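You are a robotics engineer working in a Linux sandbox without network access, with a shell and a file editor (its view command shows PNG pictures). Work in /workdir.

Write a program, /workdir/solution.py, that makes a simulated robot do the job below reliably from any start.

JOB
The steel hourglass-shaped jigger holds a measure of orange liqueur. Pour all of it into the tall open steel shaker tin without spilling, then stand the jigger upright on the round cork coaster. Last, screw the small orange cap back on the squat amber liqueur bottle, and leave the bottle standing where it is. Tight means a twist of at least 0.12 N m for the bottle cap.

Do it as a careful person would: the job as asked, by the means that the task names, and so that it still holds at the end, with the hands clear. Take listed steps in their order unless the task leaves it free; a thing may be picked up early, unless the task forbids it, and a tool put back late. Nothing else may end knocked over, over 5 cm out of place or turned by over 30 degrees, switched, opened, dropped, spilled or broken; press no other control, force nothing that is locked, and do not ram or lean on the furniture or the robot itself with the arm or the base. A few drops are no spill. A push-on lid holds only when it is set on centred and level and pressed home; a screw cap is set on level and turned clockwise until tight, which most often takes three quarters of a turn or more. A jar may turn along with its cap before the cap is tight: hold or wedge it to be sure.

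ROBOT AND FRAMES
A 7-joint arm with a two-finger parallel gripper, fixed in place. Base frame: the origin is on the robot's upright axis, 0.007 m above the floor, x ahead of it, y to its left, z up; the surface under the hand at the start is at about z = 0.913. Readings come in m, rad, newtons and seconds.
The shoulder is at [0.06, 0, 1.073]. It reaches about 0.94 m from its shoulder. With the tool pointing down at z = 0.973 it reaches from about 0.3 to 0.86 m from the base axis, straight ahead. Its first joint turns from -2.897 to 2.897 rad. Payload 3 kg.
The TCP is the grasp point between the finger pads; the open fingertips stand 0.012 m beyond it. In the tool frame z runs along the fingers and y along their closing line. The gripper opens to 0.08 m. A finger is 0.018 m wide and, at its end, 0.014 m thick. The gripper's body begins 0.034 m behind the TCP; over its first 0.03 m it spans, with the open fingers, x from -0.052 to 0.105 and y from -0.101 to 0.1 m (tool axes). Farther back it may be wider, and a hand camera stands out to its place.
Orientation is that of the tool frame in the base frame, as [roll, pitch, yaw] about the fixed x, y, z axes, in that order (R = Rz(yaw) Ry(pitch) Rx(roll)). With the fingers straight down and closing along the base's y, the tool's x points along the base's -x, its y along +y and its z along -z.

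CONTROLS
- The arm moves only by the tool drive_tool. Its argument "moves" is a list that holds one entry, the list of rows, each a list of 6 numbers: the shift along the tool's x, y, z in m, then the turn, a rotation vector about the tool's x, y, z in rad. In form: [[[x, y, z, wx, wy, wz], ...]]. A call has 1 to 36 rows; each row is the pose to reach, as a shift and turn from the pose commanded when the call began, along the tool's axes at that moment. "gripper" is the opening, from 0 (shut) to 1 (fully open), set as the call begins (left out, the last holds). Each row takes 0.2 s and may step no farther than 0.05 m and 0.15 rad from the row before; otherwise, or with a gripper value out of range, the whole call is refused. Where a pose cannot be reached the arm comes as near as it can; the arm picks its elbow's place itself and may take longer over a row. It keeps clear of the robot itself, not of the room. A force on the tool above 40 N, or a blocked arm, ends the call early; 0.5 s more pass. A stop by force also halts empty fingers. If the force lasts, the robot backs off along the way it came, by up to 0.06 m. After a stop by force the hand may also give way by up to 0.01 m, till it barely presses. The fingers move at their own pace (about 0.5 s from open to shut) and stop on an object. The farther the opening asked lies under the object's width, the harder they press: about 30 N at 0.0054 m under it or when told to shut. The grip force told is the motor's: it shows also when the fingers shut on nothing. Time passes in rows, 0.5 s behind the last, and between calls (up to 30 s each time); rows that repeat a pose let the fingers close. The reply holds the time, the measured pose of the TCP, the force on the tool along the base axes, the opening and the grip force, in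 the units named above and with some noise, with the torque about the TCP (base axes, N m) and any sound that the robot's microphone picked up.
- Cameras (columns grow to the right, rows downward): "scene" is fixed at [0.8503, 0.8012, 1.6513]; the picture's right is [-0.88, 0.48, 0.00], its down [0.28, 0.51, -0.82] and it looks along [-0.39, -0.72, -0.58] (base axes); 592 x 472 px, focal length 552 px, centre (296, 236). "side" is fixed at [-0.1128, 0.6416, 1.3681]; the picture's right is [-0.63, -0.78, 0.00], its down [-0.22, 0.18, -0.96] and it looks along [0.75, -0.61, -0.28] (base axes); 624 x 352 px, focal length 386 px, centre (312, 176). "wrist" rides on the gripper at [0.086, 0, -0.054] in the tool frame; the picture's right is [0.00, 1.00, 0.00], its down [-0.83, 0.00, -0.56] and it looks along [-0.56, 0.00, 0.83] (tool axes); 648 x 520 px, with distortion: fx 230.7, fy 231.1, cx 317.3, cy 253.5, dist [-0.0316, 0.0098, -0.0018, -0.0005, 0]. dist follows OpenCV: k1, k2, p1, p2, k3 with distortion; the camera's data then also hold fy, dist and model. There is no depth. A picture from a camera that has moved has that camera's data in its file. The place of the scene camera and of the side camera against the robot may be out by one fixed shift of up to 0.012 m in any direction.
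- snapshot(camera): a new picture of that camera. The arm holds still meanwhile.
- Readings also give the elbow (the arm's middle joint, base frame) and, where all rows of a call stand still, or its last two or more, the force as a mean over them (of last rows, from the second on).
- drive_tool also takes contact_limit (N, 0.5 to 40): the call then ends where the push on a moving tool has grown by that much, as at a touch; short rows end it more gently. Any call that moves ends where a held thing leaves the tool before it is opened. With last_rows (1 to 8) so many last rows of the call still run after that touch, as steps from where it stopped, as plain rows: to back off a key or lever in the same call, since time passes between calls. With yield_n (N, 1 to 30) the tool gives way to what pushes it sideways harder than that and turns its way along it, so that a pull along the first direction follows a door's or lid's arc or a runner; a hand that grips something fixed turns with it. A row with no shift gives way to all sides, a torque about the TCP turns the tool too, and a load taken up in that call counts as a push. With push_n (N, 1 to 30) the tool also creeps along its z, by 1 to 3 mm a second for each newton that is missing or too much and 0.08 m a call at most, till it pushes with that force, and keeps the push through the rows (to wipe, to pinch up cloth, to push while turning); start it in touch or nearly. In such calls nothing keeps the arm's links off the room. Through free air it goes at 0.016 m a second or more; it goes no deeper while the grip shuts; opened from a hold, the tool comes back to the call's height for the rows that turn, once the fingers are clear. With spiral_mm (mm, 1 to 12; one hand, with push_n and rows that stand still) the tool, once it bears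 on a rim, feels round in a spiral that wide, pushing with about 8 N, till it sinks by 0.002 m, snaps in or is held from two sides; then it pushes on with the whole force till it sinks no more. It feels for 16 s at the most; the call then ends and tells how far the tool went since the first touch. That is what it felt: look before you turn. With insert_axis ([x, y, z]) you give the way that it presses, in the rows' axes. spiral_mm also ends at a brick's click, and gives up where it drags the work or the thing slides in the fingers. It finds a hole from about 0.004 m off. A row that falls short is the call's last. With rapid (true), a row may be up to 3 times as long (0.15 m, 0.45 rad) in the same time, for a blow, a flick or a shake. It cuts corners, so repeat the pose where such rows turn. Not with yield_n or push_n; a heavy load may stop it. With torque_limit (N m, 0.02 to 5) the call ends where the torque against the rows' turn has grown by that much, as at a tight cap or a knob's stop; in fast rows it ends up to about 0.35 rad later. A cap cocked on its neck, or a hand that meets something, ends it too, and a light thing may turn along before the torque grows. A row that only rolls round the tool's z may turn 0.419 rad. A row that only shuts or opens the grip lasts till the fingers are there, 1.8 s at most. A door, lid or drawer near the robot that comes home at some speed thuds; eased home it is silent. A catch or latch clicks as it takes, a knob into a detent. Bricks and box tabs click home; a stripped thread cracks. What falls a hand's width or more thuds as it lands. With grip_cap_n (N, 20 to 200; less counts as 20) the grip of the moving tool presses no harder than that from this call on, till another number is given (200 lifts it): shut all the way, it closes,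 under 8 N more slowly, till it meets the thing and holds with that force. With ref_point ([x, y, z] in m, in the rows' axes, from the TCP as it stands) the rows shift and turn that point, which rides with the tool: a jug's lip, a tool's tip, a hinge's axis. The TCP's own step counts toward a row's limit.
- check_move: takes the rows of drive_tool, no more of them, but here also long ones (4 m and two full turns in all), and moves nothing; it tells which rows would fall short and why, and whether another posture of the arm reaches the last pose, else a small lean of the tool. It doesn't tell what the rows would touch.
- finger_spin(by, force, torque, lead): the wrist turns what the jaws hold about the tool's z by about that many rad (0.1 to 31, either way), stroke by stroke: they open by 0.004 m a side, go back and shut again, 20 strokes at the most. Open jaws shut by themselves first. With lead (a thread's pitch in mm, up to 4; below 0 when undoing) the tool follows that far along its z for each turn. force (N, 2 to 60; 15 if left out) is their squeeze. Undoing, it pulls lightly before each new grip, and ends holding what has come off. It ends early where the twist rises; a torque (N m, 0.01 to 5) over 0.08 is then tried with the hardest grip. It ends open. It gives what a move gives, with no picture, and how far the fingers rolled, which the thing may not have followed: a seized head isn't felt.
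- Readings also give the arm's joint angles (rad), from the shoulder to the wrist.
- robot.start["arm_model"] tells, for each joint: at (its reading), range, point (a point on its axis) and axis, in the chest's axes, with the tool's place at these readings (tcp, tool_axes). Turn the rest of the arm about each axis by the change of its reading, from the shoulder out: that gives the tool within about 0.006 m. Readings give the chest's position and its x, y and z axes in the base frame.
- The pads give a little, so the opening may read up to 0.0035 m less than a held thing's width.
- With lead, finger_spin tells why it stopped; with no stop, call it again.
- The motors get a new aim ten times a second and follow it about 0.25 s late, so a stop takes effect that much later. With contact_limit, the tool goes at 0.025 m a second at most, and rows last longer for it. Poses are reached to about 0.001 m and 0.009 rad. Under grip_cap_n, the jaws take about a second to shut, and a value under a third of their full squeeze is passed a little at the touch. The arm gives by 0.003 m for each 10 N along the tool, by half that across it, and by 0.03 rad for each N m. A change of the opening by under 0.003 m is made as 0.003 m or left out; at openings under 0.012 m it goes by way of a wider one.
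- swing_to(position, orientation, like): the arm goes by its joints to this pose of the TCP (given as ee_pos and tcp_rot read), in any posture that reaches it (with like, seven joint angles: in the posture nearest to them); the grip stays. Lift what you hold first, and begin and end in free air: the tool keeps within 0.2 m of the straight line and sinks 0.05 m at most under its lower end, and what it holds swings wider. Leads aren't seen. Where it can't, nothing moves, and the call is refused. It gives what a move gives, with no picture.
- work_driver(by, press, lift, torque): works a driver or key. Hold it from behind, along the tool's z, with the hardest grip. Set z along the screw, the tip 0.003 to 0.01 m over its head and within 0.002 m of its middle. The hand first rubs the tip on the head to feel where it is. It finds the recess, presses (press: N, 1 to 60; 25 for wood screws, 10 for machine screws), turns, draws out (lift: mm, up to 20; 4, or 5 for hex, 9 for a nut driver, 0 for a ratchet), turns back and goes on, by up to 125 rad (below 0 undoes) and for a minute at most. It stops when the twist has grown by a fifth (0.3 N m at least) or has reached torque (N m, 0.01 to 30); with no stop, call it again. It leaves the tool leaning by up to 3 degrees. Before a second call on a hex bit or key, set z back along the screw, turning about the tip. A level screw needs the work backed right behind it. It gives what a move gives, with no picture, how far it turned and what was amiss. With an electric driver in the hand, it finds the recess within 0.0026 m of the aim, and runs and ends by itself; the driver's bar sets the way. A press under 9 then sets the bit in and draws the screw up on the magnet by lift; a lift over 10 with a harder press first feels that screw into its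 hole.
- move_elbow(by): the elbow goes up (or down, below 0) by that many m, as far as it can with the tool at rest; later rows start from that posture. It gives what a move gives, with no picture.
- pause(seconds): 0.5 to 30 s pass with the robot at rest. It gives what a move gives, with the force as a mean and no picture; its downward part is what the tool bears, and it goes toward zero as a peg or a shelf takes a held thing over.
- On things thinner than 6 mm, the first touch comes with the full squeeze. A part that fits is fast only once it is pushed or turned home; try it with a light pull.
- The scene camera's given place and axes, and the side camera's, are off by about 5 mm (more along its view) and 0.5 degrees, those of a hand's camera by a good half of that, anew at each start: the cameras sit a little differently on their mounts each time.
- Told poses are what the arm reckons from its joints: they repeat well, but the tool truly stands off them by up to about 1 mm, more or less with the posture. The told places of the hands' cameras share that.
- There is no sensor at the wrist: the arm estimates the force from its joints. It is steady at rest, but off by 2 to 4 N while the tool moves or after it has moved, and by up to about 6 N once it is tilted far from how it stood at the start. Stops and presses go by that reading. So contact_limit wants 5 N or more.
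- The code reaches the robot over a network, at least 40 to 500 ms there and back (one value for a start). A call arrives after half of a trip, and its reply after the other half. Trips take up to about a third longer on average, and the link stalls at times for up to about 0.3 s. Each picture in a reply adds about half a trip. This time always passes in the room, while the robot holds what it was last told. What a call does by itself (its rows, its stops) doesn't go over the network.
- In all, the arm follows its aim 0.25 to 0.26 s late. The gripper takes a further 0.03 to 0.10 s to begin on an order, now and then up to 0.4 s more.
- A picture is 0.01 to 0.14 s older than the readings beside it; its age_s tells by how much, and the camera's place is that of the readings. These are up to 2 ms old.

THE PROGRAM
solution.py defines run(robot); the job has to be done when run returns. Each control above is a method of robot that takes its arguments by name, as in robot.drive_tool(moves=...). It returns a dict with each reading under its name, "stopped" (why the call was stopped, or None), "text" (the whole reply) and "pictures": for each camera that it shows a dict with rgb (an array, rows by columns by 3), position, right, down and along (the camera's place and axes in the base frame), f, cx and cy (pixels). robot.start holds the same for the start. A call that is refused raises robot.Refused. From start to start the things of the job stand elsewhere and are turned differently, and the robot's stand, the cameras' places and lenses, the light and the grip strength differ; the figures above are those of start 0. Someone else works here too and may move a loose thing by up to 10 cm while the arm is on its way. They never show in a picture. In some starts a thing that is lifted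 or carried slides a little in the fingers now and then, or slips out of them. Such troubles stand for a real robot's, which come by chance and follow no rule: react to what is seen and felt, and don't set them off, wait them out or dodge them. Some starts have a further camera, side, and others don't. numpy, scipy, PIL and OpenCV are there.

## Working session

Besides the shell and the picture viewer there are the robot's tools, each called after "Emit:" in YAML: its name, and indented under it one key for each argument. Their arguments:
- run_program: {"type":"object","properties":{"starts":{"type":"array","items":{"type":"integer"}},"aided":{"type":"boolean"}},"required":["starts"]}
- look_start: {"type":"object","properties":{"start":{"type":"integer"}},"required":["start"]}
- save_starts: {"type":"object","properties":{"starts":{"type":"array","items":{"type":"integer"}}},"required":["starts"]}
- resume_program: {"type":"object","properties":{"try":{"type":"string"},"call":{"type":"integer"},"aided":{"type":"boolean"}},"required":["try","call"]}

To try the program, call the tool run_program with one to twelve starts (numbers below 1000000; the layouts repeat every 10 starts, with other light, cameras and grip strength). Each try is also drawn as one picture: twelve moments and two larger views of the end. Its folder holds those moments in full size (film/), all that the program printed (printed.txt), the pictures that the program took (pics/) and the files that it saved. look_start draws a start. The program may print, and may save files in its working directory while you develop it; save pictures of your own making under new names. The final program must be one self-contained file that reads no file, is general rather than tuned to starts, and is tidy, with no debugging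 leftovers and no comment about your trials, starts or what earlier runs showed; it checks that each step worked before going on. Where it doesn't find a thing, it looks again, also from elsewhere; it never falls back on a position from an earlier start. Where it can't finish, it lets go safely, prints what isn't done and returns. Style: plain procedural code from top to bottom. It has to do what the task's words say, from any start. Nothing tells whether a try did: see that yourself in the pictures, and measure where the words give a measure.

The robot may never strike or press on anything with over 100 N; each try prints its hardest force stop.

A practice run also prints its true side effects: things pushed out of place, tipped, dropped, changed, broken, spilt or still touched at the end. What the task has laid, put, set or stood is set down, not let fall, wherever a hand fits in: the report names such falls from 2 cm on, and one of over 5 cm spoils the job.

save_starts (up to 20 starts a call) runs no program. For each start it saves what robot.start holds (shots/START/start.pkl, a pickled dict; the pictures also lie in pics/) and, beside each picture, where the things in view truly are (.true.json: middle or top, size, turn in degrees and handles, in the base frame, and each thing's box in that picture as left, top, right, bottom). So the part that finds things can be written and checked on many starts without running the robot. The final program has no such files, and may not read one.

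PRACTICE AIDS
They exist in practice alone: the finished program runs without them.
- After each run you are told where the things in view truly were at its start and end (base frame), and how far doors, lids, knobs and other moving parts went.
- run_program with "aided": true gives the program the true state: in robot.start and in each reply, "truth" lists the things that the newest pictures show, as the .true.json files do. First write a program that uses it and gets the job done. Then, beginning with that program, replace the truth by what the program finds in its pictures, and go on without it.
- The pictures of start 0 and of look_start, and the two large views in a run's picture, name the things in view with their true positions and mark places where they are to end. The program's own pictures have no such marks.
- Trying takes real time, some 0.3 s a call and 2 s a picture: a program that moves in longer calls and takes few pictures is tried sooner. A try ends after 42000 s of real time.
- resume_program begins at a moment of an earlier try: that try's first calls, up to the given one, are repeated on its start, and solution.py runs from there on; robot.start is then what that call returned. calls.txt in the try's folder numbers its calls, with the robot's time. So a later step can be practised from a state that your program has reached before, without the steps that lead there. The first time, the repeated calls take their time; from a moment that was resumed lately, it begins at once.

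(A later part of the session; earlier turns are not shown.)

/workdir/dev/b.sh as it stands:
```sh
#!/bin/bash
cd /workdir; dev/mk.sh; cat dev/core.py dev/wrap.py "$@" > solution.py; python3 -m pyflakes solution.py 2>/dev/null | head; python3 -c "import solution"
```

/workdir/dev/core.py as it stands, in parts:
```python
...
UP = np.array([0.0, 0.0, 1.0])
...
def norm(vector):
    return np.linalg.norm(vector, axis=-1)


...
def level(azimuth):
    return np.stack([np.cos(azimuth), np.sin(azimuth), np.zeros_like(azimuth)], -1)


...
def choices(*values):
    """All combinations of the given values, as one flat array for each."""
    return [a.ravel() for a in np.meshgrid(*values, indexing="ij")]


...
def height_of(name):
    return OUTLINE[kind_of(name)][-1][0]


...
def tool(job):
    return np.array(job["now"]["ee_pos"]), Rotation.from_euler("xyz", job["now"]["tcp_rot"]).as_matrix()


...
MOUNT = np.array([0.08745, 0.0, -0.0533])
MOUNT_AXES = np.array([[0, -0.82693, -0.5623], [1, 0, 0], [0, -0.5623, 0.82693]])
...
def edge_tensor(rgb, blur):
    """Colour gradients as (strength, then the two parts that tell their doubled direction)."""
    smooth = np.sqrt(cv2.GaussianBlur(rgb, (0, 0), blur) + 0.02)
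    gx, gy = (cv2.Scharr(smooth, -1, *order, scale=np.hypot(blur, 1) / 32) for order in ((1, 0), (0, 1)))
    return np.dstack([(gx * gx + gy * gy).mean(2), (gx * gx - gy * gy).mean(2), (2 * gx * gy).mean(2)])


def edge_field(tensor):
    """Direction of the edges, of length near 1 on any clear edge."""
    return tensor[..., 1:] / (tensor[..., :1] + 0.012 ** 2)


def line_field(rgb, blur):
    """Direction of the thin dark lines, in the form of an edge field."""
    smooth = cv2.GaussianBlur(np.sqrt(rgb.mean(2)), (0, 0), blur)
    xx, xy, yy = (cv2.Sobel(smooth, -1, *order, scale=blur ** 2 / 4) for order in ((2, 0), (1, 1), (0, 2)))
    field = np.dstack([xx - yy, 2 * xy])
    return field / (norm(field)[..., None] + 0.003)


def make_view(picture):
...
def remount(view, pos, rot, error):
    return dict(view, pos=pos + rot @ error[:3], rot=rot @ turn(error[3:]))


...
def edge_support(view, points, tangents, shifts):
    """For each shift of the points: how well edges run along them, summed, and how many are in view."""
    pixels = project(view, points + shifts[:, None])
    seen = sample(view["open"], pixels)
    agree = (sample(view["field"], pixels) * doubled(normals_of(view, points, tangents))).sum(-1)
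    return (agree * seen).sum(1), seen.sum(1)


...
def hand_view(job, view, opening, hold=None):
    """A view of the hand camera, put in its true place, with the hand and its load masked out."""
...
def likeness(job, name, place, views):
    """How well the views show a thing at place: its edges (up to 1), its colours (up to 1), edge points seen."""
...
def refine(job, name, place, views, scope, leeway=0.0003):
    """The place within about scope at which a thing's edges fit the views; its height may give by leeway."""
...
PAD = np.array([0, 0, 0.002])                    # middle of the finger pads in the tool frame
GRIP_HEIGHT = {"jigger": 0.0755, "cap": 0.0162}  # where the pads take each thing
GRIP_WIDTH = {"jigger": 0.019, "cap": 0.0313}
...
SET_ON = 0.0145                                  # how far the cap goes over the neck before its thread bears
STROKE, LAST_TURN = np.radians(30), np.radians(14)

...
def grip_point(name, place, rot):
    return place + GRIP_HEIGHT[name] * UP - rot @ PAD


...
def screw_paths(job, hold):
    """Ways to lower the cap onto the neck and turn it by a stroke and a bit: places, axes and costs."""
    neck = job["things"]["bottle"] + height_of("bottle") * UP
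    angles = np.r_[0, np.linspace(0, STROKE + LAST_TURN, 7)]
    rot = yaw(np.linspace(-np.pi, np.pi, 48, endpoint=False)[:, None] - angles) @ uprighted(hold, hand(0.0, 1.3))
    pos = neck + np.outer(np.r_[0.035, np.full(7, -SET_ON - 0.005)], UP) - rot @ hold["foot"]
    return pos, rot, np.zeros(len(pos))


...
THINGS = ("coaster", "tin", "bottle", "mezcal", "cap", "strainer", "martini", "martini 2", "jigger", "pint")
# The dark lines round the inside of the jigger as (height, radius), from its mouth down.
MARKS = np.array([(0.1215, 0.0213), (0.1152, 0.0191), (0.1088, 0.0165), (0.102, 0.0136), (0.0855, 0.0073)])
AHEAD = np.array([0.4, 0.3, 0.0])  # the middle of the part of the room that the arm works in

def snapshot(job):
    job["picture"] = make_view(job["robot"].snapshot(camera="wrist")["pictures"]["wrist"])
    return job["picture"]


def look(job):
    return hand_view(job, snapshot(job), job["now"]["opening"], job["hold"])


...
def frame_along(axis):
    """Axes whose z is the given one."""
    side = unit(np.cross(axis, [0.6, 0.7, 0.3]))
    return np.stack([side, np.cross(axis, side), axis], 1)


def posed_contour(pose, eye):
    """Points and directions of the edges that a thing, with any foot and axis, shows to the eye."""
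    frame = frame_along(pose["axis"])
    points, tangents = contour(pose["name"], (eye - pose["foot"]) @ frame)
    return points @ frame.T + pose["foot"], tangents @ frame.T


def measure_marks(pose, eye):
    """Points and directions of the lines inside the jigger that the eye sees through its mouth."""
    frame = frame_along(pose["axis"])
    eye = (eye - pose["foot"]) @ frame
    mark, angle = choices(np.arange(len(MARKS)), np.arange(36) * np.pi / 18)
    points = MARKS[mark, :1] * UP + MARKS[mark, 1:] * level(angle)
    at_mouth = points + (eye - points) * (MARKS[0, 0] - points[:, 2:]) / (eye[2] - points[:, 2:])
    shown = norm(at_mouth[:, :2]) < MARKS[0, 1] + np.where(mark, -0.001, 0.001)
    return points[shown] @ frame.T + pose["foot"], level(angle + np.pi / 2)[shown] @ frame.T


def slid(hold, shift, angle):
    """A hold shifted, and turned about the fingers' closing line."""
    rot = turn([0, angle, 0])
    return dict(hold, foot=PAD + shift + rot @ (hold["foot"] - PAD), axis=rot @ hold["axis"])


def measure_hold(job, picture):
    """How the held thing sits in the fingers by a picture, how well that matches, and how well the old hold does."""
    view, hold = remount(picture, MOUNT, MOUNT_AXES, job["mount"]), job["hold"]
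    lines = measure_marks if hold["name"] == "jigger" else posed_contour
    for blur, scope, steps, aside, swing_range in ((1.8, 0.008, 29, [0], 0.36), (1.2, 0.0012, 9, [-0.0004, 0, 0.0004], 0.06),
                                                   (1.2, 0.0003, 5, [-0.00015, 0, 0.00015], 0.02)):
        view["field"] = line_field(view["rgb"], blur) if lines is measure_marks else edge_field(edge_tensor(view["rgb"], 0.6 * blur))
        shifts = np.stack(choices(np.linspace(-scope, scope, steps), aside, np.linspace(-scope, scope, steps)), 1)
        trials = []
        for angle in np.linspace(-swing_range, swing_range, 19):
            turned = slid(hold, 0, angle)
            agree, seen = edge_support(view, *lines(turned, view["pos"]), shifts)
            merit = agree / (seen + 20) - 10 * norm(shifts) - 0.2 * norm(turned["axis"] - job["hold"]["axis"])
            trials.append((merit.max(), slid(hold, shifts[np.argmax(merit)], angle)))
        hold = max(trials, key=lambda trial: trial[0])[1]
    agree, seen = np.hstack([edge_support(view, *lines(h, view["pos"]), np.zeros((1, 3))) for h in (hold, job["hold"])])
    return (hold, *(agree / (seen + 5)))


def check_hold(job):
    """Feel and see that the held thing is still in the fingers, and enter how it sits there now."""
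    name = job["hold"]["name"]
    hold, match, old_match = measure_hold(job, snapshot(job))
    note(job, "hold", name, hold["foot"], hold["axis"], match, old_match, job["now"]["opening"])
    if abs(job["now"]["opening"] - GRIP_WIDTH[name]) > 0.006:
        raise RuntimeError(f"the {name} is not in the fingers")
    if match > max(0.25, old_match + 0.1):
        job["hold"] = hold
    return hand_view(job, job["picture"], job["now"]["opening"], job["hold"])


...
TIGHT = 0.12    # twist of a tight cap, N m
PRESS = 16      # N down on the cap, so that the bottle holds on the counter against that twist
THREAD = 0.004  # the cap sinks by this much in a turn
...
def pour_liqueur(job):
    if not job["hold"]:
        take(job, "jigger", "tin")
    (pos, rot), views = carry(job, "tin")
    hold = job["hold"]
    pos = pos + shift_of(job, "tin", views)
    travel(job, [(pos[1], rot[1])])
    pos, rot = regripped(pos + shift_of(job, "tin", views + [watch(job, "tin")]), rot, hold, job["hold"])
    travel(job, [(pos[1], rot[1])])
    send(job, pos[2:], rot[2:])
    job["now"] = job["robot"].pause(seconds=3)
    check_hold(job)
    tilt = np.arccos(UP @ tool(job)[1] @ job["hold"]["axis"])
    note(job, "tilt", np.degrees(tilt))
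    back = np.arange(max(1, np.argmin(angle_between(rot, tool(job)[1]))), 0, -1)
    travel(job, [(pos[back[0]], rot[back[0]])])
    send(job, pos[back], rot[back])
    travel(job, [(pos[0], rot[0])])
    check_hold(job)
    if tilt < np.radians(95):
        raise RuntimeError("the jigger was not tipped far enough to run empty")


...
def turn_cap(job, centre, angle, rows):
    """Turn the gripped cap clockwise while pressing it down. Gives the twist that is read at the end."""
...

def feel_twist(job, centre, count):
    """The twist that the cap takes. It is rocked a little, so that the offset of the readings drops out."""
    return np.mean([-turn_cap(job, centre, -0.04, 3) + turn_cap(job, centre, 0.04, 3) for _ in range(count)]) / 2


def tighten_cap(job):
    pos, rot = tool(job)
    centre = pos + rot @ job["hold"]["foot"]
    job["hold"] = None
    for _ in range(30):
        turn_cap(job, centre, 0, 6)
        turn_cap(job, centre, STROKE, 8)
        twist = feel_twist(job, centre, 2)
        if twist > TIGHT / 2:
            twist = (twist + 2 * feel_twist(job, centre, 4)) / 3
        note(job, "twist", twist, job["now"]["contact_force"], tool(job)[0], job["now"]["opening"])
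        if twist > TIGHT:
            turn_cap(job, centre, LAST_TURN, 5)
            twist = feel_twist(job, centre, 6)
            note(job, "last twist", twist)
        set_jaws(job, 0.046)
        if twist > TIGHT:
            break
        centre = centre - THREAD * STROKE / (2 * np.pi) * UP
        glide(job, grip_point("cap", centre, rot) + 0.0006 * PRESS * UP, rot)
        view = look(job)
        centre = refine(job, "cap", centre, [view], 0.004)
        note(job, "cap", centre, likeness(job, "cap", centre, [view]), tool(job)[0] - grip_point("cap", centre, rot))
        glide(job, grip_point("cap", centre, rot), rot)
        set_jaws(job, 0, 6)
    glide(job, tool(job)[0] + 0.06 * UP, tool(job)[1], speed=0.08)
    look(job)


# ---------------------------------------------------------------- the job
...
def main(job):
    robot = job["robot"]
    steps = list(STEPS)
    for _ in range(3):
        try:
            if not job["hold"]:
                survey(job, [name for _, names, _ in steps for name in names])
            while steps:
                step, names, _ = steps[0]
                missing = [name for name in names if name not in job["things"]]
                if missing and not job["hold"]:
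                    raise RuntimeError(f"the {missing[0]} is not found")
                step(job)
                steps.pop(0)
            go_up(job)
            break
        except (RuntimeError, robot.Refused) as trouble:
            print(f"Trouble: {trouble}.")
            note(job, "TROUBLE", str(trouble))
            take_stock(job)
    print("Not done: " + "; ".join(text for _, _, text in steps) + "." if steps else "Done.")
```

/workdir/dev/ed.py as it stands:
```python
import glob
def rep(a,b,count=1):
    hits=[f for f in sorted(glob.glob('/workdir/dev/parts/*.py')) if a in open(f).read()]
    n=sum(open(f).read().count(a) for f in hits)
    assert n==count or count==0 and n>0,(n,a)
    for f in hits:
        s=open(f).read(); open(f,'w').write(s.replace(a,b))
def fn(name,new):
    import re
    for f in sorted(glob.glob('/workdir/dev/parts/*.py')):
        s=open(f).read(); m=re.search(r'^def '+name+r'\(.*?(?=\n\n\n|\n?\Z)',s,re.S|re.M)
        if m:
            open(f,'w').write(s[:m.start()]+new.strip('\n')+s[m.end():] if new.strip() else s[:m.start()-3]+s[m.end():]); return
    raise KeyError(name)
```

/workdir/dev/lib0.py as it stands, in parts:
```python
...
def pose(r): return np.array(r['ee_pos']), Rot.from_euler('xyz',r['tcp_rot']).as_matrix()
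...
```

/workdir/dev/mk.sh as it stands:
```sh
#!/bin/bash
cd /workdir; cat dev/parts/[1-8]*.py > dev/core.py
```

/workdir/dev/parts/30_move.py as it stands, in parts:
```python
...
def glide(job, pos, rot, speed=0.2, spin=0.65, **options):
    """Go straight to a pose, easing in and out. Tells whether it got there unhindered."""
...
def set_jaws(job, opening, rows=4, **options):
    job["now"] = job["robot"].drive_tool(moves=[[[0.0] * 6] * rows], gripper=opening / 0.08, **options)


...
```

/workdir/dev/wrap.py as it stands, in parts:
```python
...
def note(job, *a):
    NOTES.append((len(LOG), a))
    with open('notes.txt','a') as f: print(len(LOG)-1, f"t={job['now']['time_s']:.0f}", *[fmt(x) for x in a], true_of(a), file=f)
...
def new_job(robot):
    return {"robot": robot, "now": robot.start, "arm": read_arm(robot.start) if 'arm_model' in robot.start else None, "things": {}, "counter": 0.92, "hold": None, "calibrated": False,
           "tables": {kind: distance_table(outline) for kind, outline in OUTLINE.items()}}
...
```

```bash
cd /workdir/dev; export OMP_NUM_THREADS=1 OPENBLAS_NUM_THREADS=1; cat > /tmp/p.py <<'E'
from ed import *
rep('''# The dark lines round the inside of the jigger as (height, radius), from its mouth down.
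MARKS = np.array([(0.1215, 0.0213), (0.1152, 0.0191), (0.1088, 0.0165), (0.102, 0.0136), (0.0855, 0.0073)])
''','''# The dark lines round the inside of the jigger: their radii, their heights, and how high they seem under liqueur.
MARK_RADII = np.array([0.0213, 0.019, 0.0166, 0.0136, 0.0073])
MARKS_EMPTY = np.array([0.1215, 0.1153, 0.1082, 0.0983, 0.0785])
MARKS_FULL = np.array([0.1215, 0.1153, 0.1088, 0.102, 0.0855])
''')
fn('measure_marks','''
def jigger_marks(pose, eye, full):
    """Points and directions of the lines inside the jigger that the eye sees through its mouth."""
    frame, heights = frame_along(pose["axis"]), MARKS_FULL if full else MARKS_EMPTY
    eye = (eye - pose["foot"]) @ frame
    mark, angle = choices(np.arange(len(heights)), np.arange(36) * np.pi / 18)
    points = heights[mark, None] * UP + MARK_RADII[mark, None] * level(angle)
    at_mouth = points + (eye - points) * (heights[0] - points[:, 2:]) / (eye[2] - points[:, 2:])
    shown = norm(at_mouth[:, :2]) < MARK_RADII[0] + np.where(mark, -0.001, 0.001)
    return points[shown] @ frame.T + pose["foot"], level(angle + np.pi / 2)[shown] @ frame.T


def close_views(job, blur):
    """The newest picture as two views in the tool frame, one of its edges and one of its dark lines."""
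    view = remount(job["picture"], MOUNT, MOUNT_AXES, job["mount"])
    return (dict(view, field=edge_field(edge_tensor(view["rgb"], 0.6 * blur))),
            dict(view, field=line_field(view["rgb"], blur)))


def hold_match(views, hold, full, shifts=np.zeros((1, 3))):
    """How well a hold matches the close views, for each shift of it."""
    agree, seen = edge_support(views[0], *posed_contour(hold, views[0]["pos"]), shifts)
    if hold["name"] == "jigger":
        marks = edge_support(views[1], *jigger_marks(hold, views[1]["pos"], full), shifts)
        agree, seen = agree + marks[0], seen + marks[1]
    return agree / (seen + 0.15 * seen.max() + 15)
''')
fn('measure_hold','''
def measure_hold(job):
    """How the held thing sits in the fingers by the newest picture. It is as before, unless that is clearly wrong."""
    hold = old = job["hold"]
    for blur, scope, steps, aside, angles in ((1.8, 0.008, 29, [0], np.linspace(-0.36, 0.36, 19)),
                                              (1.2, 0.0012, 9, [-0.0004, 0, 0.0004], np.linspace(-0.06, 0.06, 13)),
                                              (1.2, 0.0003, 5, [-0.00015, 0, 0.00015], np.linspace(-0.012, 0.012, 7))):
        views, trials = close_views(job, blur), []
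        shifts = np.stack(choices(np.linspace(-scope, scope, steps), aside, np.linspace(-scope, scope, steps)), 1)
        for angle in angles:
            turned = slid(hold, 0, angle)
            merit = hold_match(views, turned, job["full"], shifts) - 10 * norm(shifts)
            merit -= 0.2 * norm(turned["axis"] - old["axis"])
            trials.append((merit.max(), slid(hold, shifts[np.argmax(merit)], angle)))
        hold = max(trials, key=lambda trial: trial[0])[1]
    match, old_match = (hold_match(views, each, job["full"])[0] for each in (hold, old))
    note(job, "hold", hold["name"], hold["foot"], hold["axis"], match, old_match, hold_match(views, hold, not job["full"])[0], job["now"]["opening"])
    return hold if match > max(0.2, old_match + 0.07) else old
''')
fn('check_hold','''
def check_hold(job):
    """Feel and see that the held thing is still in the fingers, and enter how it sits there now."""
    if abs(job["now"]["opening"] - GRIP_WIDTH[job["hold"]["name"]]) > 0.006:
        raise RuntimeError(f"the {job['hold']['name']} is not in the fingers")
    snapshot(job)
    job["hold"] = measure_hold(job)
    return hand_view(job, job["picture"], job["now"]["opening"], job["hold"])
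''')
rep('"jigger": 0.0755','"jigger": 0.074')
rep('''    job["now"] = job["robot"].pause(seconds=3)
    check_hold(job)
''','''    job["now"] = job["robot"].pause(seconds=3)
    job["full"] = False
    check_hold(job)
''')
s=open('/workdir/dev/wrap.py').read().replace('"hold": None,','"hold": None, "full": True,'); open('/workdir/dev/wrap.py','w').write(s)
E
PYTHONPATH=. python3 /tmp/p.py; ./b.sh; cat > t_hold.py <<'E'
from data import *
from core import *
import core
np.set_printoptions(precision=1)
N=[]; core.note=lambda j,*a:N.append(a)
for run in sys.argv[2:]:
  LOG,NOTES=pickle.load(open(run+'/log.pkl','rb')); cur=None; print(run); full=True
  for i,(n,k,r,st) in enumerate(LOG):
    if n=='pause' and k['seconds']==3: full=False
    if st and not st['hold']: cur=None
    if st and st['hold'] and st['hold']['name'] in sys.argv[1]:
        cur=cur or st['hold']; st['hold']=cur; t=time.time(); st['full']=full
        st['picture']=make_view(r['pictures']['wrist']); h=measure_hold(st); acc=h is not cur; cur=h
        p,R=tool(st); tr=[t for t in r.get('truth',[]) if t['name']==('jigger' if h['name']=='jigger' else 'bottle cap')]
        c=h['foot']+height_of(h['name'])/2*h['axis']
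        print(i,f"m {N[-1][4]:.2f} {N[-1][5]:.2f} {N[-1][6]:.2f}{'*' if acc else ' '} p {np.arctan2(-N[-1][3][2],N[-1][3][0]):.3f} tilt {np.degrees(np.arccos((R@h['axis'])[2])):.1f}",*(('T',tr[0]['tilt'],((tr[0]['centre']-p)@R-c)*1e3) if tr else ''))
E
python3 t_hold.py jigger ../runs/016_start3 ../runs/015_start4 ../runs/016_start12
```

```text
../runs/016_start3
33 m 0.48 0.04 0.33* p 0.230 tilt 0.6 T 0 [ 0.7  0.2 -0.4]
35 m 0.44 0.43 0.31  p 0.234 tilt 1.0 T 1 [ 0.7 -0.1 -0.5]
37 m 0.40 0.38 0.27  p 0.216 tilt 1.1 T 2 [ 0.9 -0.6  0.1]
39 m 0.30 0.27 0.20  p 0.216 tilt 7.4 T 8 [ 0.9  0.  -0.1]
41 m 0.33 0.26 0.26* p 0.216 tilt 8.0 T 8 [0.8 0.7 0.9]
43 m 0.33 0.33 0.26  p 0.216 tilt 7.7 T 8 [ 0.2 -0.   0.8]
45 m 0.34 0.14 0.27* p 0.188 tilt 11.8 T 11 [-0.2 -0.6  1.7]
47 m 0.35 0.35 0.27  p 0.192 tilt 13.8 T 13 [-0.1  0.3  1.9]
49 m 0.31 0.31 0.24  p 0.192 tilt 13.4 T 12 [0.7 0.  1.6]
52 m 0.42 0.35 0.29* p 0.208 tilt 125.1 T 125 [ 1.4 -0.1  0.6]
55 m 0.45 0.44 0.31  p 0.204 tilt 12.0 T 12 [ 0.6 -0.4  0.6]
57 m 0.40 0.40 0.26  p 0.204 tilt 10.2 T 10 [ 1.3 -0.6  0.8]
59 m 0.39 0.39 0.28  p 0.204 tilt 12.7 T 13 [ 1.4 -0.3  0.5]
../runs/015_start4
34 m 0.39 0.14 0.28* p 0.179 tilt 2.1 T 0 [1.  0.5 1.3]
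36 m 0.36 0.35 0.27  p 0.185 tilt 2.6 T 1 [-0.1  0.6  0.8]
38 m 0.43 0.41 0.33  p 0.185 tilt 6.4 T 4 [0.7 0.3 1.6]
40 m 0.30 0.25 0.31  p 0.169 tilt 0.9 T 3 [-0.1 -0.5  1.5]
42 m 0.20 0.18 0.21  p 0.175 tilt 0.3 T 2 [-0.   0.3  1.2]
44 m 0.41 0.38 0.32  p 0.185 tilt 0.6 T 1 [0.4 0.8 1.9]
46 m 0.29 0.24 0.30  p 0.175 tilt 1.4 T 2 [0.2 0.9 1.3]
48 m 0.39 0.37 0.32  p 0.185 tilt 1.4 T 2 [0.3 0.9 1.3]
50 m 0.28 0.27 0.19  p 0.177 tilt 1.0 T 1 [0.7 1.4 1.9]
53 m 0.38 0.05 0.28* p 0.103 tilt 118.1 T 117 [1.1 1.  2.3]
56 m 0.45 0.18 0.35* p 0.093 tilt 5.4 T 5 [0.2 1.4 1.3]
65 m 0.43 0.08 0.35* p 0.077 tilt 1.3 T 3 [-0.3  0.4 -0.6]
67 m 0.42 0.41 0.32  p 0.077 tilt 3.0 T 2 [ 0.1 -0.3 -0.5]
69 m 0.45 0.42 0.37  p 0.033 tilt 3.0 T 2 [ 0.1  0.1 -0.6]
71 m 0.42 0.39 0.35  p 0.037 tilt 2.3 T 1 [ 0.2 -0.8 -0.5]
73 m 0.41 0.41 0.33  p 0.077 tilt 1.8 T 1 [ 0.4 -0.4 -0.4]
75 m 0.51 0.50 0.42  p 0.073 tilt 1.8 T 1 [ 0.8 -0.6 -0.7]
../runs/016_start12
36 m 0.38 0.07 0.27* p 0.220 tilt 0.2 T 0 [0.6 0.3 0.4]
38 m 0.37 0.37 0.26  p 0.220 tilt 0.2 T 0 [0.7 0.3 0.1]
40 m 0.29 0.24 0.30  p 0.200 tilt 2.1 T 2 [ 0.4 -0.2  0.7]
42 m 0.40 0.38 0.32  p 0.206 tilt 0.9 T 1 [ 1.3 -0.   0.2]
44 m 0.40 0.40 0.30  p 0.180 tilt 0.9 T 1 [1.  0.4 0.2]
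45 m 0.39 0.39 0.30  p 0.220 tilt 0.9 T 1 [1.  0.4 0.2]
47 m 0.44 0.41 0.35  p 0.210 tilt 1.4 T 1 [1.1 0.3 0.6]
49 m 0.25 0.19 0.26  p 0.206 tilt 0.8 T 1 [ 0.8 -0.1  0.7]
52 m 0.38 0.34 0.28  p 0.226 tilt 116.0 T 116 [ 0.8 -0.5  0.7]
55 m 0.45 0.43 0.36  p 0.210 tilt 1.0 T 1 [0.5 0.3 0.5]
57 m 0.47 0.44 0.36  p 0.210 tilt 2.3 T 2 [0.9 0.2 0.7]
59 m 0.48 0.45 0.38  p 0.210 tilt 1.8 T 2 [1.3 0.1 0.6]
61 m 0.46 0.43 0.34  p 0.214 tilt 1.8 T 2 [0.3 0.9 0.3]
63 m 0.41 0.38 0.30  p 0.210 tilt 1.2 T 1 [ 1.2 -0.2  0.3]
65 m 0.39 0.36 0.30  p 0.216 tilt 1.0 T 1 [0.6 0.1 0.7]
67 m 0.46 0.44 0.36  p 0.216 tilt 2.0 T 2 [ 0.6 -0.  -0.1]
```

```bash
cd /workdir/dev; export OMP_NUM_THREADS=1 OPENBLAS_NUM_THREADS=1; cat > /tmp/p.py <<'E'
from ed import *
rep('STROKE, LAST_TURN = np.radians(30), np.radians(14)','STROKE = np.radians(30)                          # how far one grip turns the cap')
rep('np.linspace(0, STROKE + LAST_TURN, 7)','np.linspace(-0.05, STROKE + 0.05, 7)')
rep('turn it by a stroke and a bit','turn it by a stroke')
fn('feel_twist','''
def feel_twist(job, centre):
    """The twist that the cap takes. It is rocked a little, so that the offset of the readings drops out."""
    twists = []
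    for count, least in ((2, 0.5 * TIGHT), (4, 0.75 * TIGHT), (8, TIGHT)):
        twists += [(-turn_cap(job, centre, -0.04, 3) + turn_cap(job, centre, 0.04, 3)) / 2 for _ in range(count)]
        if np.mean(twists) < least:
            break
    return np.mean(twists)
''')
fn('tighten_cap','''
def tighten_cap(job):
    """Turn the cap stroke by stroke till it is felt to be very tight once, or tight twice."""
    pos, rot = tool(job)
    centre = pos + rot @ job["hold"]["foot"]
    job["hold"], firmness = None, 0
    for stroke in range(26):
        turn_cap(job, centre, 0, 6)
        parts = 1 if stroke < 8 else 3
        for _ in range(parts):
            turn_cap(job, centre, STROKE / parts, 9 // parts)
            twist = feel_twist(job, centre)
            note(job, "twist", stroke, twist)
            firmness += int(twist > TIGHT) + int(twist > 1.4 * TIGHT)
            if firmness >= 2:
                break
        set_jaws(job, 0.046)
        centre = centre - THREAD * STROKE / (2 * np.pi) * UP
        glide(job, grip_point("cap", centre, rot) + 0.0006 * PRESS * UP, rot)
        view = look(job)
        centre = refine(job, "cap", centre, [view], 0.004)
        note(job, "cap", centre, likeness(job, "cap", centre, [view]), tool(job)[0] - grip_point("cap", centre, rot))
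        if firmness >= 2:
            break
        glide(job, grip_point("cap", centre, rot), rot)
        set_jaws(job, 0, 6)
    glide(job, tool(job)[0] + 0.06 * UP, tool(job)[1], speed=0.08)
    look(job)
''')
rep('''    for _ in range(3):
        try:''','''    for _ in range(2):
        try:''')
E
PYTHONPATH=. python3 /tmp/p.py; ./b.sh
```

```text
(no output)
```

Emit:
run_program:
  starts: [60,61,62,63,64,65,66,67,68,69]
  aided: true

```text
start 60: the program ran to its end; ended at 230 s after 108 calls; force stops 0; side effects: none; picture: runs/017_start60/film.png
truly, at the start (base frame, m): jigger middle [0.756, 0.281, 0.981], turned -111.0 degrees; shaker tin middle [0.602, 0.198, 1.003], turned 163.0 degrees; coaster top [0.427, 0.254, 0.926], turned 160.0 degrees; orange liqueur bottle middle [0.747, -0.028, 1.029], turned -75.0 degrees
truly, at the end (base frame, m): jigger middle [0.425, 0.253, 0.987], turned -46.0 degrees; shaker tin middle [0.602, 0.198, 1.003], turned 163.0 degrees; coaster top [0.427, 0.254, 0.926], turned 160.0 degrees; orange liqueur bottle middle [0.747, -0.028, 1.029], turned -75.0 degrees; shaker cap middle [0.588, 0.421, 1.006], turned 135.0 degrees; bottle cap middle [0.677, 0.315, 0.932], turned 135.0 degrees; shaker strainer top middle [0.588, 0.42, 0.957], turned 135.0 degrees; coaster middle [0.427, 0.254, 0.923], turned 160.0 degrees; martini glass middle [0.461, 0.54, 1.003], turned -65.0 degrees; martini glass middle [0.383, 0.454, 1.003], turned 115.0 degrees; mezcal bottle middle [0.865, 0.039, 1.095], turned -135.0 degrees; bottle pourer middle [0.865, 0.039, 1.293], turned -135.0 degrees
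Trouble: the cap is not where it was.
Trouble: the cap is not where it was.
Not done: the cap is not tight on the bottle.

start 61: the program ran to its end; ended at 272 s after 145 calls; force stops 0; side effects: none; picture: runs/017_start61/film.png
truly, at the start (base frame, m): jigger middle [0.308, 0.548, 0.987], turned -10.0 degrees; shaker tin middle [0.632, 0.456, 1.009], turned -160.0 degrees; coaster top [0.267, 0.701, 0.932], turned 139.0 degrees; orange liqueur bottle middle [0.315, 0.27, 1.035], turned -162.0 degrees; bottle pourer middle [0.442, 0.314, 1.299], turned -178.0 degrees; mezcal bottle middle [0.442, 0.314, 1.101], turned -178.0 degrees; ice cube middle [0.401, -0.076, 1.015], turned 106.0 degrees; ice cube middle [0.441, -0.096, 1.015], turned 28.0 degrees; ice cube middle [0.363, -0.099, 1.015], turned 153.0 degrees; lime juice glass middle [0.396, 0.044, 0.962], turned 92.0 degrees; ice cube middle [0.403, -0.121, 1.015], turned 121.0 degrees; ice cube middle [0.398, -0.078, 0.991], turned 72.0 degrees; pint glass middle [0.634, 0.119, 1.001], turned 92.0 degrees; ice cube middle [0.438, -0.095, 0.991], turned 53.0 degrees; ice cube middle [0.443, -0.142, 1.015], turned -33.0 degrees; ice cube middle [0.364, -0.103, 0.991], turned 174.0 degrees
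truly, at the end (base frame, m): jigger middle [0.263, 0.698, 0.993], turned 13.0 degrees; shaker tin middle [0.632, 0.456, 1.009], turned -160.0 degrees; coaster top [0.267, 0.701, 0.932], turned 139.0 degrees; orange liqueur bottle middle [0.315, 0.27, 1.035], turned -162.0 degrees; bottle cap middle [0.454, 0.587, 0.938], turned 88.0 degrees; shaker cap middle [0.499, 0.782, 1.012], turned 92.0 degrees; shaker strainer top middle [0.499, 0.781, 0.963], turned 92.0 degrees; mezcal bottle middle [0.442, 0.314, 1.101], turned -178.0 degrees; coaster middle [0.267, 0.701, 0.929], turned 139.0 degrees; bottle pourer middle [0.442, 0.314, 1.299], turned -178.0 degrees; martini glass middle [0.372, 0.946, 1.009], turned 72.0 degrees; martini glass middle [0.487, 0.955, 1.009], turned -108.0 degrees
Trouble: the arm was held up on its way.
Trouble: the arm was held up on its way.
Not done: the cap is not tight on the bottle.

start 62: the program ran to its end; ended at 229 s after 124 calls; force stops 0; side effects: none; picture: runs/017_start62/film.png
truly, at the start (base frame, m): jigger middle [0.656, 0.132, 0.989], turned 29.0 degrees; shaker tin middle [0.683, 0.297, 1.011], turned -41.0 degrees; coaster top [0.472, 0.363, 0.934], turned -136.0 degrees; orange liqueur bottle middle [0.784, 0.18, 1.037], turned -81.0 degrees
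truly, at the end (base frame, m): jigger middle [0.472, 0.364, 0.995], turned 50.0 degrees; shaker tin middle [0.683, 0.297, 1.011], turned -41.0 degrees; coaster top [0.472, 0.363, 0.934], turned -136.0 degrees; orange liqueur bottle middle [0.784, 0.18, 1.037], turned -81.0 degrees; bottle cap middle [0.706, 0.383, 0.939], turned 135.0 degrees; shaker strainer top middle [0.618, 0.488, 0.965], turned 135.0 degrees; shaker cap middle [0.617, 0.489, 1.013], turned 135.0 degrees; coaster middle [0.472, 0.363, 0.931], turned -136.0 degrees; martini glass middle [0.49, 0.607, 1.01], turned -65.0 degrees; martini glass middle [0.412, 0.522, 1.01], turned 115.0 degrees; mezcal bottle middle [0.895, 0.108, 1.103], turned -135.0 degrees
Trouble: the cap is not where it was.
Trouble: the cap is not where it was.
Not done: the cap is not tight on the bottle.

start 63: the program ran to its end; ended at 159 s after 78 calls; force stops 0; side effects: none; picture: runs/017_start63/film.png
truly, at the start (base frame, m): jigger middle [0.636, 0.068, 0.975], turned -145.0 degrees; shaker tin middle [0.853, 0.293, 0.997], turned -165.0 degrees; coaster top [0.468, 0.213, 0.92], turned -84.0 degrees; orange liqueur bottle middle [0.735, -0.056, 1.023], turned 113.0 degrees
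truly, at the end (base frame, m): jigger middle [0.467, 0.211, 0.981], turned 75.0 degrees; shaker tin middle [0.853, 0.293, 0.997], turned -165.0 degrees; coaster top [0.468, 0.213, 0.92], turned -84.0 degrees; orange liqueur bottle middle [0.735, -0.056, 1.023], turned 113.0 degrees; coaster middle [0.468, 0.213, 0.917], turned -84.0 degrees; shaker cap middle [0.585, 0.396, 1.0], turned 136.0 degrees; bottle cap middle [0.676, 0.291, 0.926], turned 136.0 degrees; shaker strainer top middle [0.585, 0.395, 0.951], turned 136.0 degrees; martini glass middle [0.379, 0.426, 0.997], turned 116.0 degrees; martini glass middle [0.456, 0.512, 0.997], turned -64.0 degrees; terracotta dish middle [0.304, 0.515, 0.95], turned 136.0 degrees; mezcal bottle middle [0.868, 0.019, 1.089], turned -134.0 degrees; egg middle [0.229, 0.493, 0.95], turned -21.0 degrees; garnish board middle [0.184, 0.465, 0.937], turned 138.0 degrees
Trouble: there is no clear way up.
Trouble: there is no clear way up.
Not done: the cap is not tight on the bottle.

start 64: the program ran to its end; ended at 226 s after 122 calls; force stops 0; side effects: none; picture: runs/017_start64/film.png
truly, at the start (base frame, m): jigger middle [0.616, 0.257, 0.978], turned 46.0 degrees; shaker tin middle [0.894, 0.363, 1.0], turned 105.0 degrees; coaster top [0.505, 0.382, 0.923], turned -82.0 degrees; orange liqueur bottle middle [0.849, -0.023, 1.026], turned -91.0 degrees
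truly, at the end (base frame, m): jigger middle [0.5, 0.384, 0.984], turned 59.0 degrees; shaker tin middle [0.894, 0.363, 1.0], turned 105.0 degrees; coaster top [0.505, 0.382, 0.923], turned -82.0 degrees; orange liqueur bottle middle [0.849, -0.023, 1.026], turned -91.0 degrees; bottle cap middle [0.692, 0.393, 0.929], turned 137.0 degrees; shaker strainer top middle [0.599, 0.496, 0.955], turned 137.0 degrees; shaker cap middle [0.599, 0.496, 1.003], turned 137.0 degrees; coaster middle [0.505, 0.382, 0.92], turned -82.0 degrees; martini glass middle [0.468, 0.61, 1.0], turned -63.0 degrees; martini glass middle [0.393, 0.522, 1.0], turned 117.0 degrees; mezcal bottle middle [0.889, 0.124, 1.092], turned -133.0 degrees
Trouble: the cap is not where it was.
Trouble: the cap is not where it was.
Not done: the cap is not tight on the bottle.

start 65: the program ran to its end; ended at 800 s after 513 calls; force stops 0; side effects: none; picture: runs/017_start65/film.png
truly, at the start (base frame, m): jigger middle [0.682, 0.095, 0.972], turned 61.0 degrees; shaker tin middle [0.769, 0.387, 0.994], turned -26.0 degrees; coaster top [0.458, 0.318, 0.917], turned -27.0 degrees; orange liqueur bottle middle [0.836, 0.238, 1.02], turned -68.0 degrees; bottle pourer middle [0.878, 0.074, 1.284], turned -133.0 degrees
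truly, at the end (base frame, m): jigger middle [0.455, 0.319, 0.978], turned -143.0 degrees; shaker tin middle [0.769, 0.387, 0.994], turned -26.0 degrees; coaster top [0.458, 0.318, 0.917], turned -27.0 degrees; orange liqueur bottle middle [0.835, 0.235, 1.02], turned -68.0 degrees; bottle pourer middle [0.878, 0.074, 1.284], turned -133.0 degrees; bottle cap middle [0.835, 0.235, 1.121], turned -5.0 degrees
Done.

start 66: the program ran to its end; ended at 209 s after 109 calls; force stops 0; side effects: jigger tipped; picture: runs/017_start66/film.png
truly, at the start (base frame, m): jigger middle [0.553, 0.247, 0.974], turned -129.0 degrees; shaker tin middle [0.773, 0.473, 0.996], turned -1.0 degrees; coaster top [0.494, 0.353, 0.919], turned 32.0 degrees; orange liqueur bottle middle [0.768, 0.042, 1.022], turned 143.0 degrees
truly, at the end (base frame, m): jigger middle [0.661, 0.461, 0.935], turned 150.0 degrees; shaker tin middle [0.773, 0.473, 0.996], turned -1.0 degrees; coaster top [0.494, 0.353, 0.919], turned 32.0 degrees; orange liqueur bottle middle [0.768, 0.042, 1.022], turned 143.0 degrees
Trouble: the arm was held up on its way.
Trouble: the jigger is not found.
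Not done: the jigger does not stand on the coaster; the cap is not tight on the bottle.

start 67: the program ran to its end; ended at 673 s after 456 calls; force stops 0; side effects: none; picture: runs/017_start67/film.png
truly, at the start (base frame, m): jigger middle [0.359, 0.468, 0.986], turned 94.0 degrees; shaker tin middle [0.689, 0.241, 1.008], turned 43.0 degrees; coaster top [0.407, 0.604, 0.931], turned -94.0 degrees; orange liqueur bottle middle [0.378, 0.294, 1.034], turned 65.0 degrees
truly, at the end (base frame, m): jigger middle [0.408, 0.608, 0.992], turned 106.0 degrees; shaker tin middle [0.689, 0.241, 1.008], turned 43.0 degrees; coaster top [0.407, 0.605, 0.931], turned -94.0 degrees; orange liqueur bottle middle [0.379, 0.294, 1.034], turned 64.0 degrees; bottle pourer middle [0.524, 0.161, 1.298], turned -178.0 degrees; bottle cap middle [0.379, 0.294, 1.135], turned 24.0 degrees; mezcal bottle middle [0.524, 0.161, 1.1], turned -178.0 degrees
Done.

start 68: the program ran to its end; ended at 153 s after 70 calls; force stops 0; side effects: jigger is still touched; picture: runs/017_start68/film.png
truly, at the start (base frame, m): jigger middle [0.535, 0.398, 0.986], turned -47.0 degrees; shaker tin middle [0.785, 0.224, 1.008], turned 128.0 degrees; coaster top [0.427, 0.343, 0.931], turned -145.0 degrees; orange liqueur bottle middle [0.727, 0.049, 1.034], turned -41.0 degrees; martini glass middle [0.362, 0.501, 1.008], turned 121.0 degrees; garnish board middle [0.165, 0.525, 0.948], turned 143.0 degrees; egg middle [0.207, 0.557, 0.961], turned -17.0 degrees; terracotta dish middle [0.281, 0.584, 0.961], turned 141.0 degrees
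truly, at the end (base frame, m): jigger middle [0.674, 0.345, 1.413], turned -105.0 degrees; shaker tin middle [0.785, 0.224, 1.008], turned 128.0 degrees; coaster top [0.427, 0.343, 0.931], turned -145.0 degrees; orange liqueur bottle middle [0.727, 0.049, 1.034], turned -41.0 degrees; bottle pourer middle [0.881, 0.133, 1.298], turned -129.0 degrees
Trouble: the jigger was not tipped far enough to run empty.
Trouble: there is no clear way to the tin.
Not done: the liqueur is not poured into the tin; the jigger does not stand on the coaster; the cap is not tight on the bottle.

start 69: the program ran to its end; ended at 705 s after 441 calls; force stops 0; side effects: none; picture: runs/017_start69/film.png
truly, at the start (base frame, m): jigger middle [0.484, 0.145, 0.971], turned -32.0 degrees; shaker tin middle [0.74, 0.225, 0.993], turned -35.0 degrees; coaster top [0.466, 0.319, 0.916], turned 123.0 degrees; orange liqueur bottle middle [0.715, -0.017, 1.019], turned 68.0 degrees
truly, at the end (base frame, m): jigger middle [0.466, 0.317, 0.977], turned -58.0 degrees; shaker tin middle [0.74, 0.225, 0.993], turned -35.0 degrees; coaster top [0.466, 0.319, 0.916], turned 123.0 degrees; orange liqueur bottle middle [0.715, -0.017, 1.019], turned 68.0 degrees; bottle pourer middle [0.836, 0.049, 1.283], turned -133.0 degrees; bottle cap middle [0.715, -0.017, 1.12], turned 73.0 degrees
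Trouble: the cap is not where it was.
Done.
```

```bash
cd /workdir/dev; cat > why.sh <<'E'
#!/bin/bash
# why.sh N runs... : the N notes before each trouble
n=$1; shift
for r in "$@"; do echo "== $r"; grep -v -E " (find|things|grip) |the force on the tool changed" /workdir/runs/$r/notes.txt | grep -B$n TROUBLE | cut -c1-165; done
E
chmod +x why.sh; ./why.sh 3 017_start60 017_start61 017_start62 017_start63 017_start64 017_start66 017_start68 017_start69
```

```text
== 017_start60
71 t=156 shift coaster [0.4275 0.255  0.9186] [0.0014 0.0004 0.0002] TRUE [0.427, 0.254, 0.923] 0
76 t=169 watch cap [0.6761 0.3161 0.9182] 0.78 0.98 115.00 TRUE [0.677, 0.315, 0.932] 0
78 t=174 watch cap [0.6762 0.317  0.9182] 0.78 0.02 113.00 TRUE [0.677, 0.315, 0.932] 0
78 t=174 TROUBLE the cap is not where it was 
104 t=220 watch cap [0.6753 0.3158 0.9185] 0.77 0.98 115.00 TRUE [0.677, 0.315, 0.932] 0
106 t=225 watch cap [0.6762 0.3167 0.9185] 0.77 0.18 113.00 TRUE [0.677, 0.315, 0.932] 0
106 t=225 TROUBLE the cap is not where it was 
== 017_start61
102 t=197 hold cap [ 0.0028 -0.0002  0.0183] [-0.181  -0.0016 -0.9835] 0.60 0.56 0.60 0.0315 TRUE [0.492, 0.643, 0.968] 0
102 t=197 carry bottle 2.70 
103 t=197 STOPPED stopped in row 8: the held thing left the tool; the commanded pose is now the measured one 
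103 t=201 TROUBLE the arm was held up on its way 
--
142 t=264 hold cap [-0.0006 -0.0001  0.0182] [ 0.012  -0.0016 -0.9999] 0.62 0.60 0.62 0.0313 TRUE [0.485, 0.632, 0.968] 0
142 t=264 carry bottle 7.26 
143 t=264 STOPPED stopped in row 10: the held thing left the tool; the commanded pose is now the measured one 
143 t=268 TROUBLE the arm was held up on its way 
== 017_start62
86 t=169 watch cap [0.7055 0.3839 0.9256] 0.75 0.91 109.00 TRUE [0.706, 0.383, 0.939] 0
86 t=169 shift cap [0.7057 0.3837 0.9262] [0.     0.     0.0009] TRUE [0.706, 0.383, 0.939] 0
88 t=171 watch cap [0.7058 0.384  0.9265] 0.74 0.0802 110.00 TRUE [0.706, 0.383, 0.939] 0
88 t=171 TROUBLE the cap is not where it was 
--
120 t=222 watch cap [0.7059 0.3837 0.9261] 0.78 0.98 109.00 TRUE [0.706, 0.383, 0.939] 0
120 t=222 shift cap [0.7055 0.384  0.9253] [ 0.      0.0003 -0.0005] TRUE [0.706, 0.383, 0.939] 0
122 t=224 watch cap [0.7054 0.3844 0.9261] 0.73 0.02 111.00 TRUE [0.706, 0.383, 0.939] 0
122 t=224 TROUBLE the cap is not where it was 
== 017_start63
73 t=148 shift jigger [0.4669 0.2109 0.9185] [-0.001  -0.0006 -0.0002] TRUE [0.467, 0.211, 0.981] 0
74 t=148 watch coaster [0.4681 0.2126 0.9128] 0.59 0.97 58.00 TRUE [0.468, 0.213, 0.917] 0
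74 t=148 shift coaster [0.4681 0.2126 0.9128] [0.0003 0.0011 0.    ] TRUE [0.468, 0.213, 0.917] 0
74 t=148 TROUBLE there is no clear way up 
76 t=155 TROUBLE there is no clear way up 
== 017_start64
82 t=159 watch cap [0.6913 0.3929 0.9168] 0.80 0.98 109.00 TRUE [0.692, 0.393, 0.929] 0
82 t=159 shift cap [0.6912 0.3933 0.9183] [0.0003 0.0002 0.0025] TRUE [0.692, 0.393, 0.929] 0
84 t=161 watch cap [0.6912 0.3938 0.9179] 0.80 0.17 110.00 TRUE [0.692, 0.393, 0.929] 0
84 t=161 TROUBLE the cap is not where it was 
--
118 t=220 watch cap [0.6914 0.3932 0.9171] 0.81 0.98 108.00 TRUE [0.692, 0.393, 0.929] 0
118 t=220 shift cap [0.6913 0.3933 0.9177] [0.0003 0.0003 0.0014] TRUE [0.692, 0.393, 0.929] 0
120 t=222 watch cap [0.6913 0.3937 0.9176] 0.80 0.26 110.00 TRUE [0.692, 0.393, 0.929] 0
120 t=222 TROUBLE the cap is not where it was 
== 017_start66
60 t=124 hold jigger [-0.0714  0.0004  0.0135] [ 0.9817 -0.0035 -0.1906] 0.43 0.42 0.34 0.0183 TRUE [0.644, 0.323, 1.159] 0
60 t=124 watch coaster [0.4947 0.352  0.9127] 0.59 0.96 31.69 TRUE [0.494, 0.353, 0.916] 0
61 t=124 STOPPED stopped in row 7: the held thing left the tool; the commanded pose is now the measured one 
61 t=127 TROUBLE the arm was held up on its way 
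107 t=196 gone pint (0.32 0.50 152.12) 
107 t=196 TROUBLE the jigger is not found 
== 017_start68
52 t=116 hold jigger [-0.072  -0.0003  0.0057] [ 0.9951  0.0025 -0.0986] 0.40 0.34 0.31 0.0184 TRUE [0.736, 0.281, 1.185] 72
52 t=116 tilt 72.28 
56 t=125 hold jigger [-0.0728  0.      0.0061] [ 0.9961  0.0025 -0.0886] 0.48 0.42 0.39 0.0184 TRUE [0.734, 0.283, 1.172] 1
56 t=125 TROUBLE the jigger was not tipped far enough to run empty 
--
66 t=145 carry tin inf 
67 t=147 carry tin inf 
68 t=148 carry tin inf 
69 t=150 TROUBLE there is no clear way to the tin 
== 017_start69
74 t=158 shift coaster [0.4657 0.3198 0.9093] [-0.0004  0.0031 -0.0002] TRUE [0.466, 0.319, 0.913] 0
80 t=172 watch cap [0.6417 0.3219 0.9094] 0.67 0.98 115.00 TRUE [0.642, 0.32, 0.922] 0
82 t=174 watch cap [0.6425 0.321  0.9094] 0.65 0.22 115.00 TRUE [0.642, 0.32, 0.922] 0
82 t=174 TROUBLE the cap is not where it was 
```

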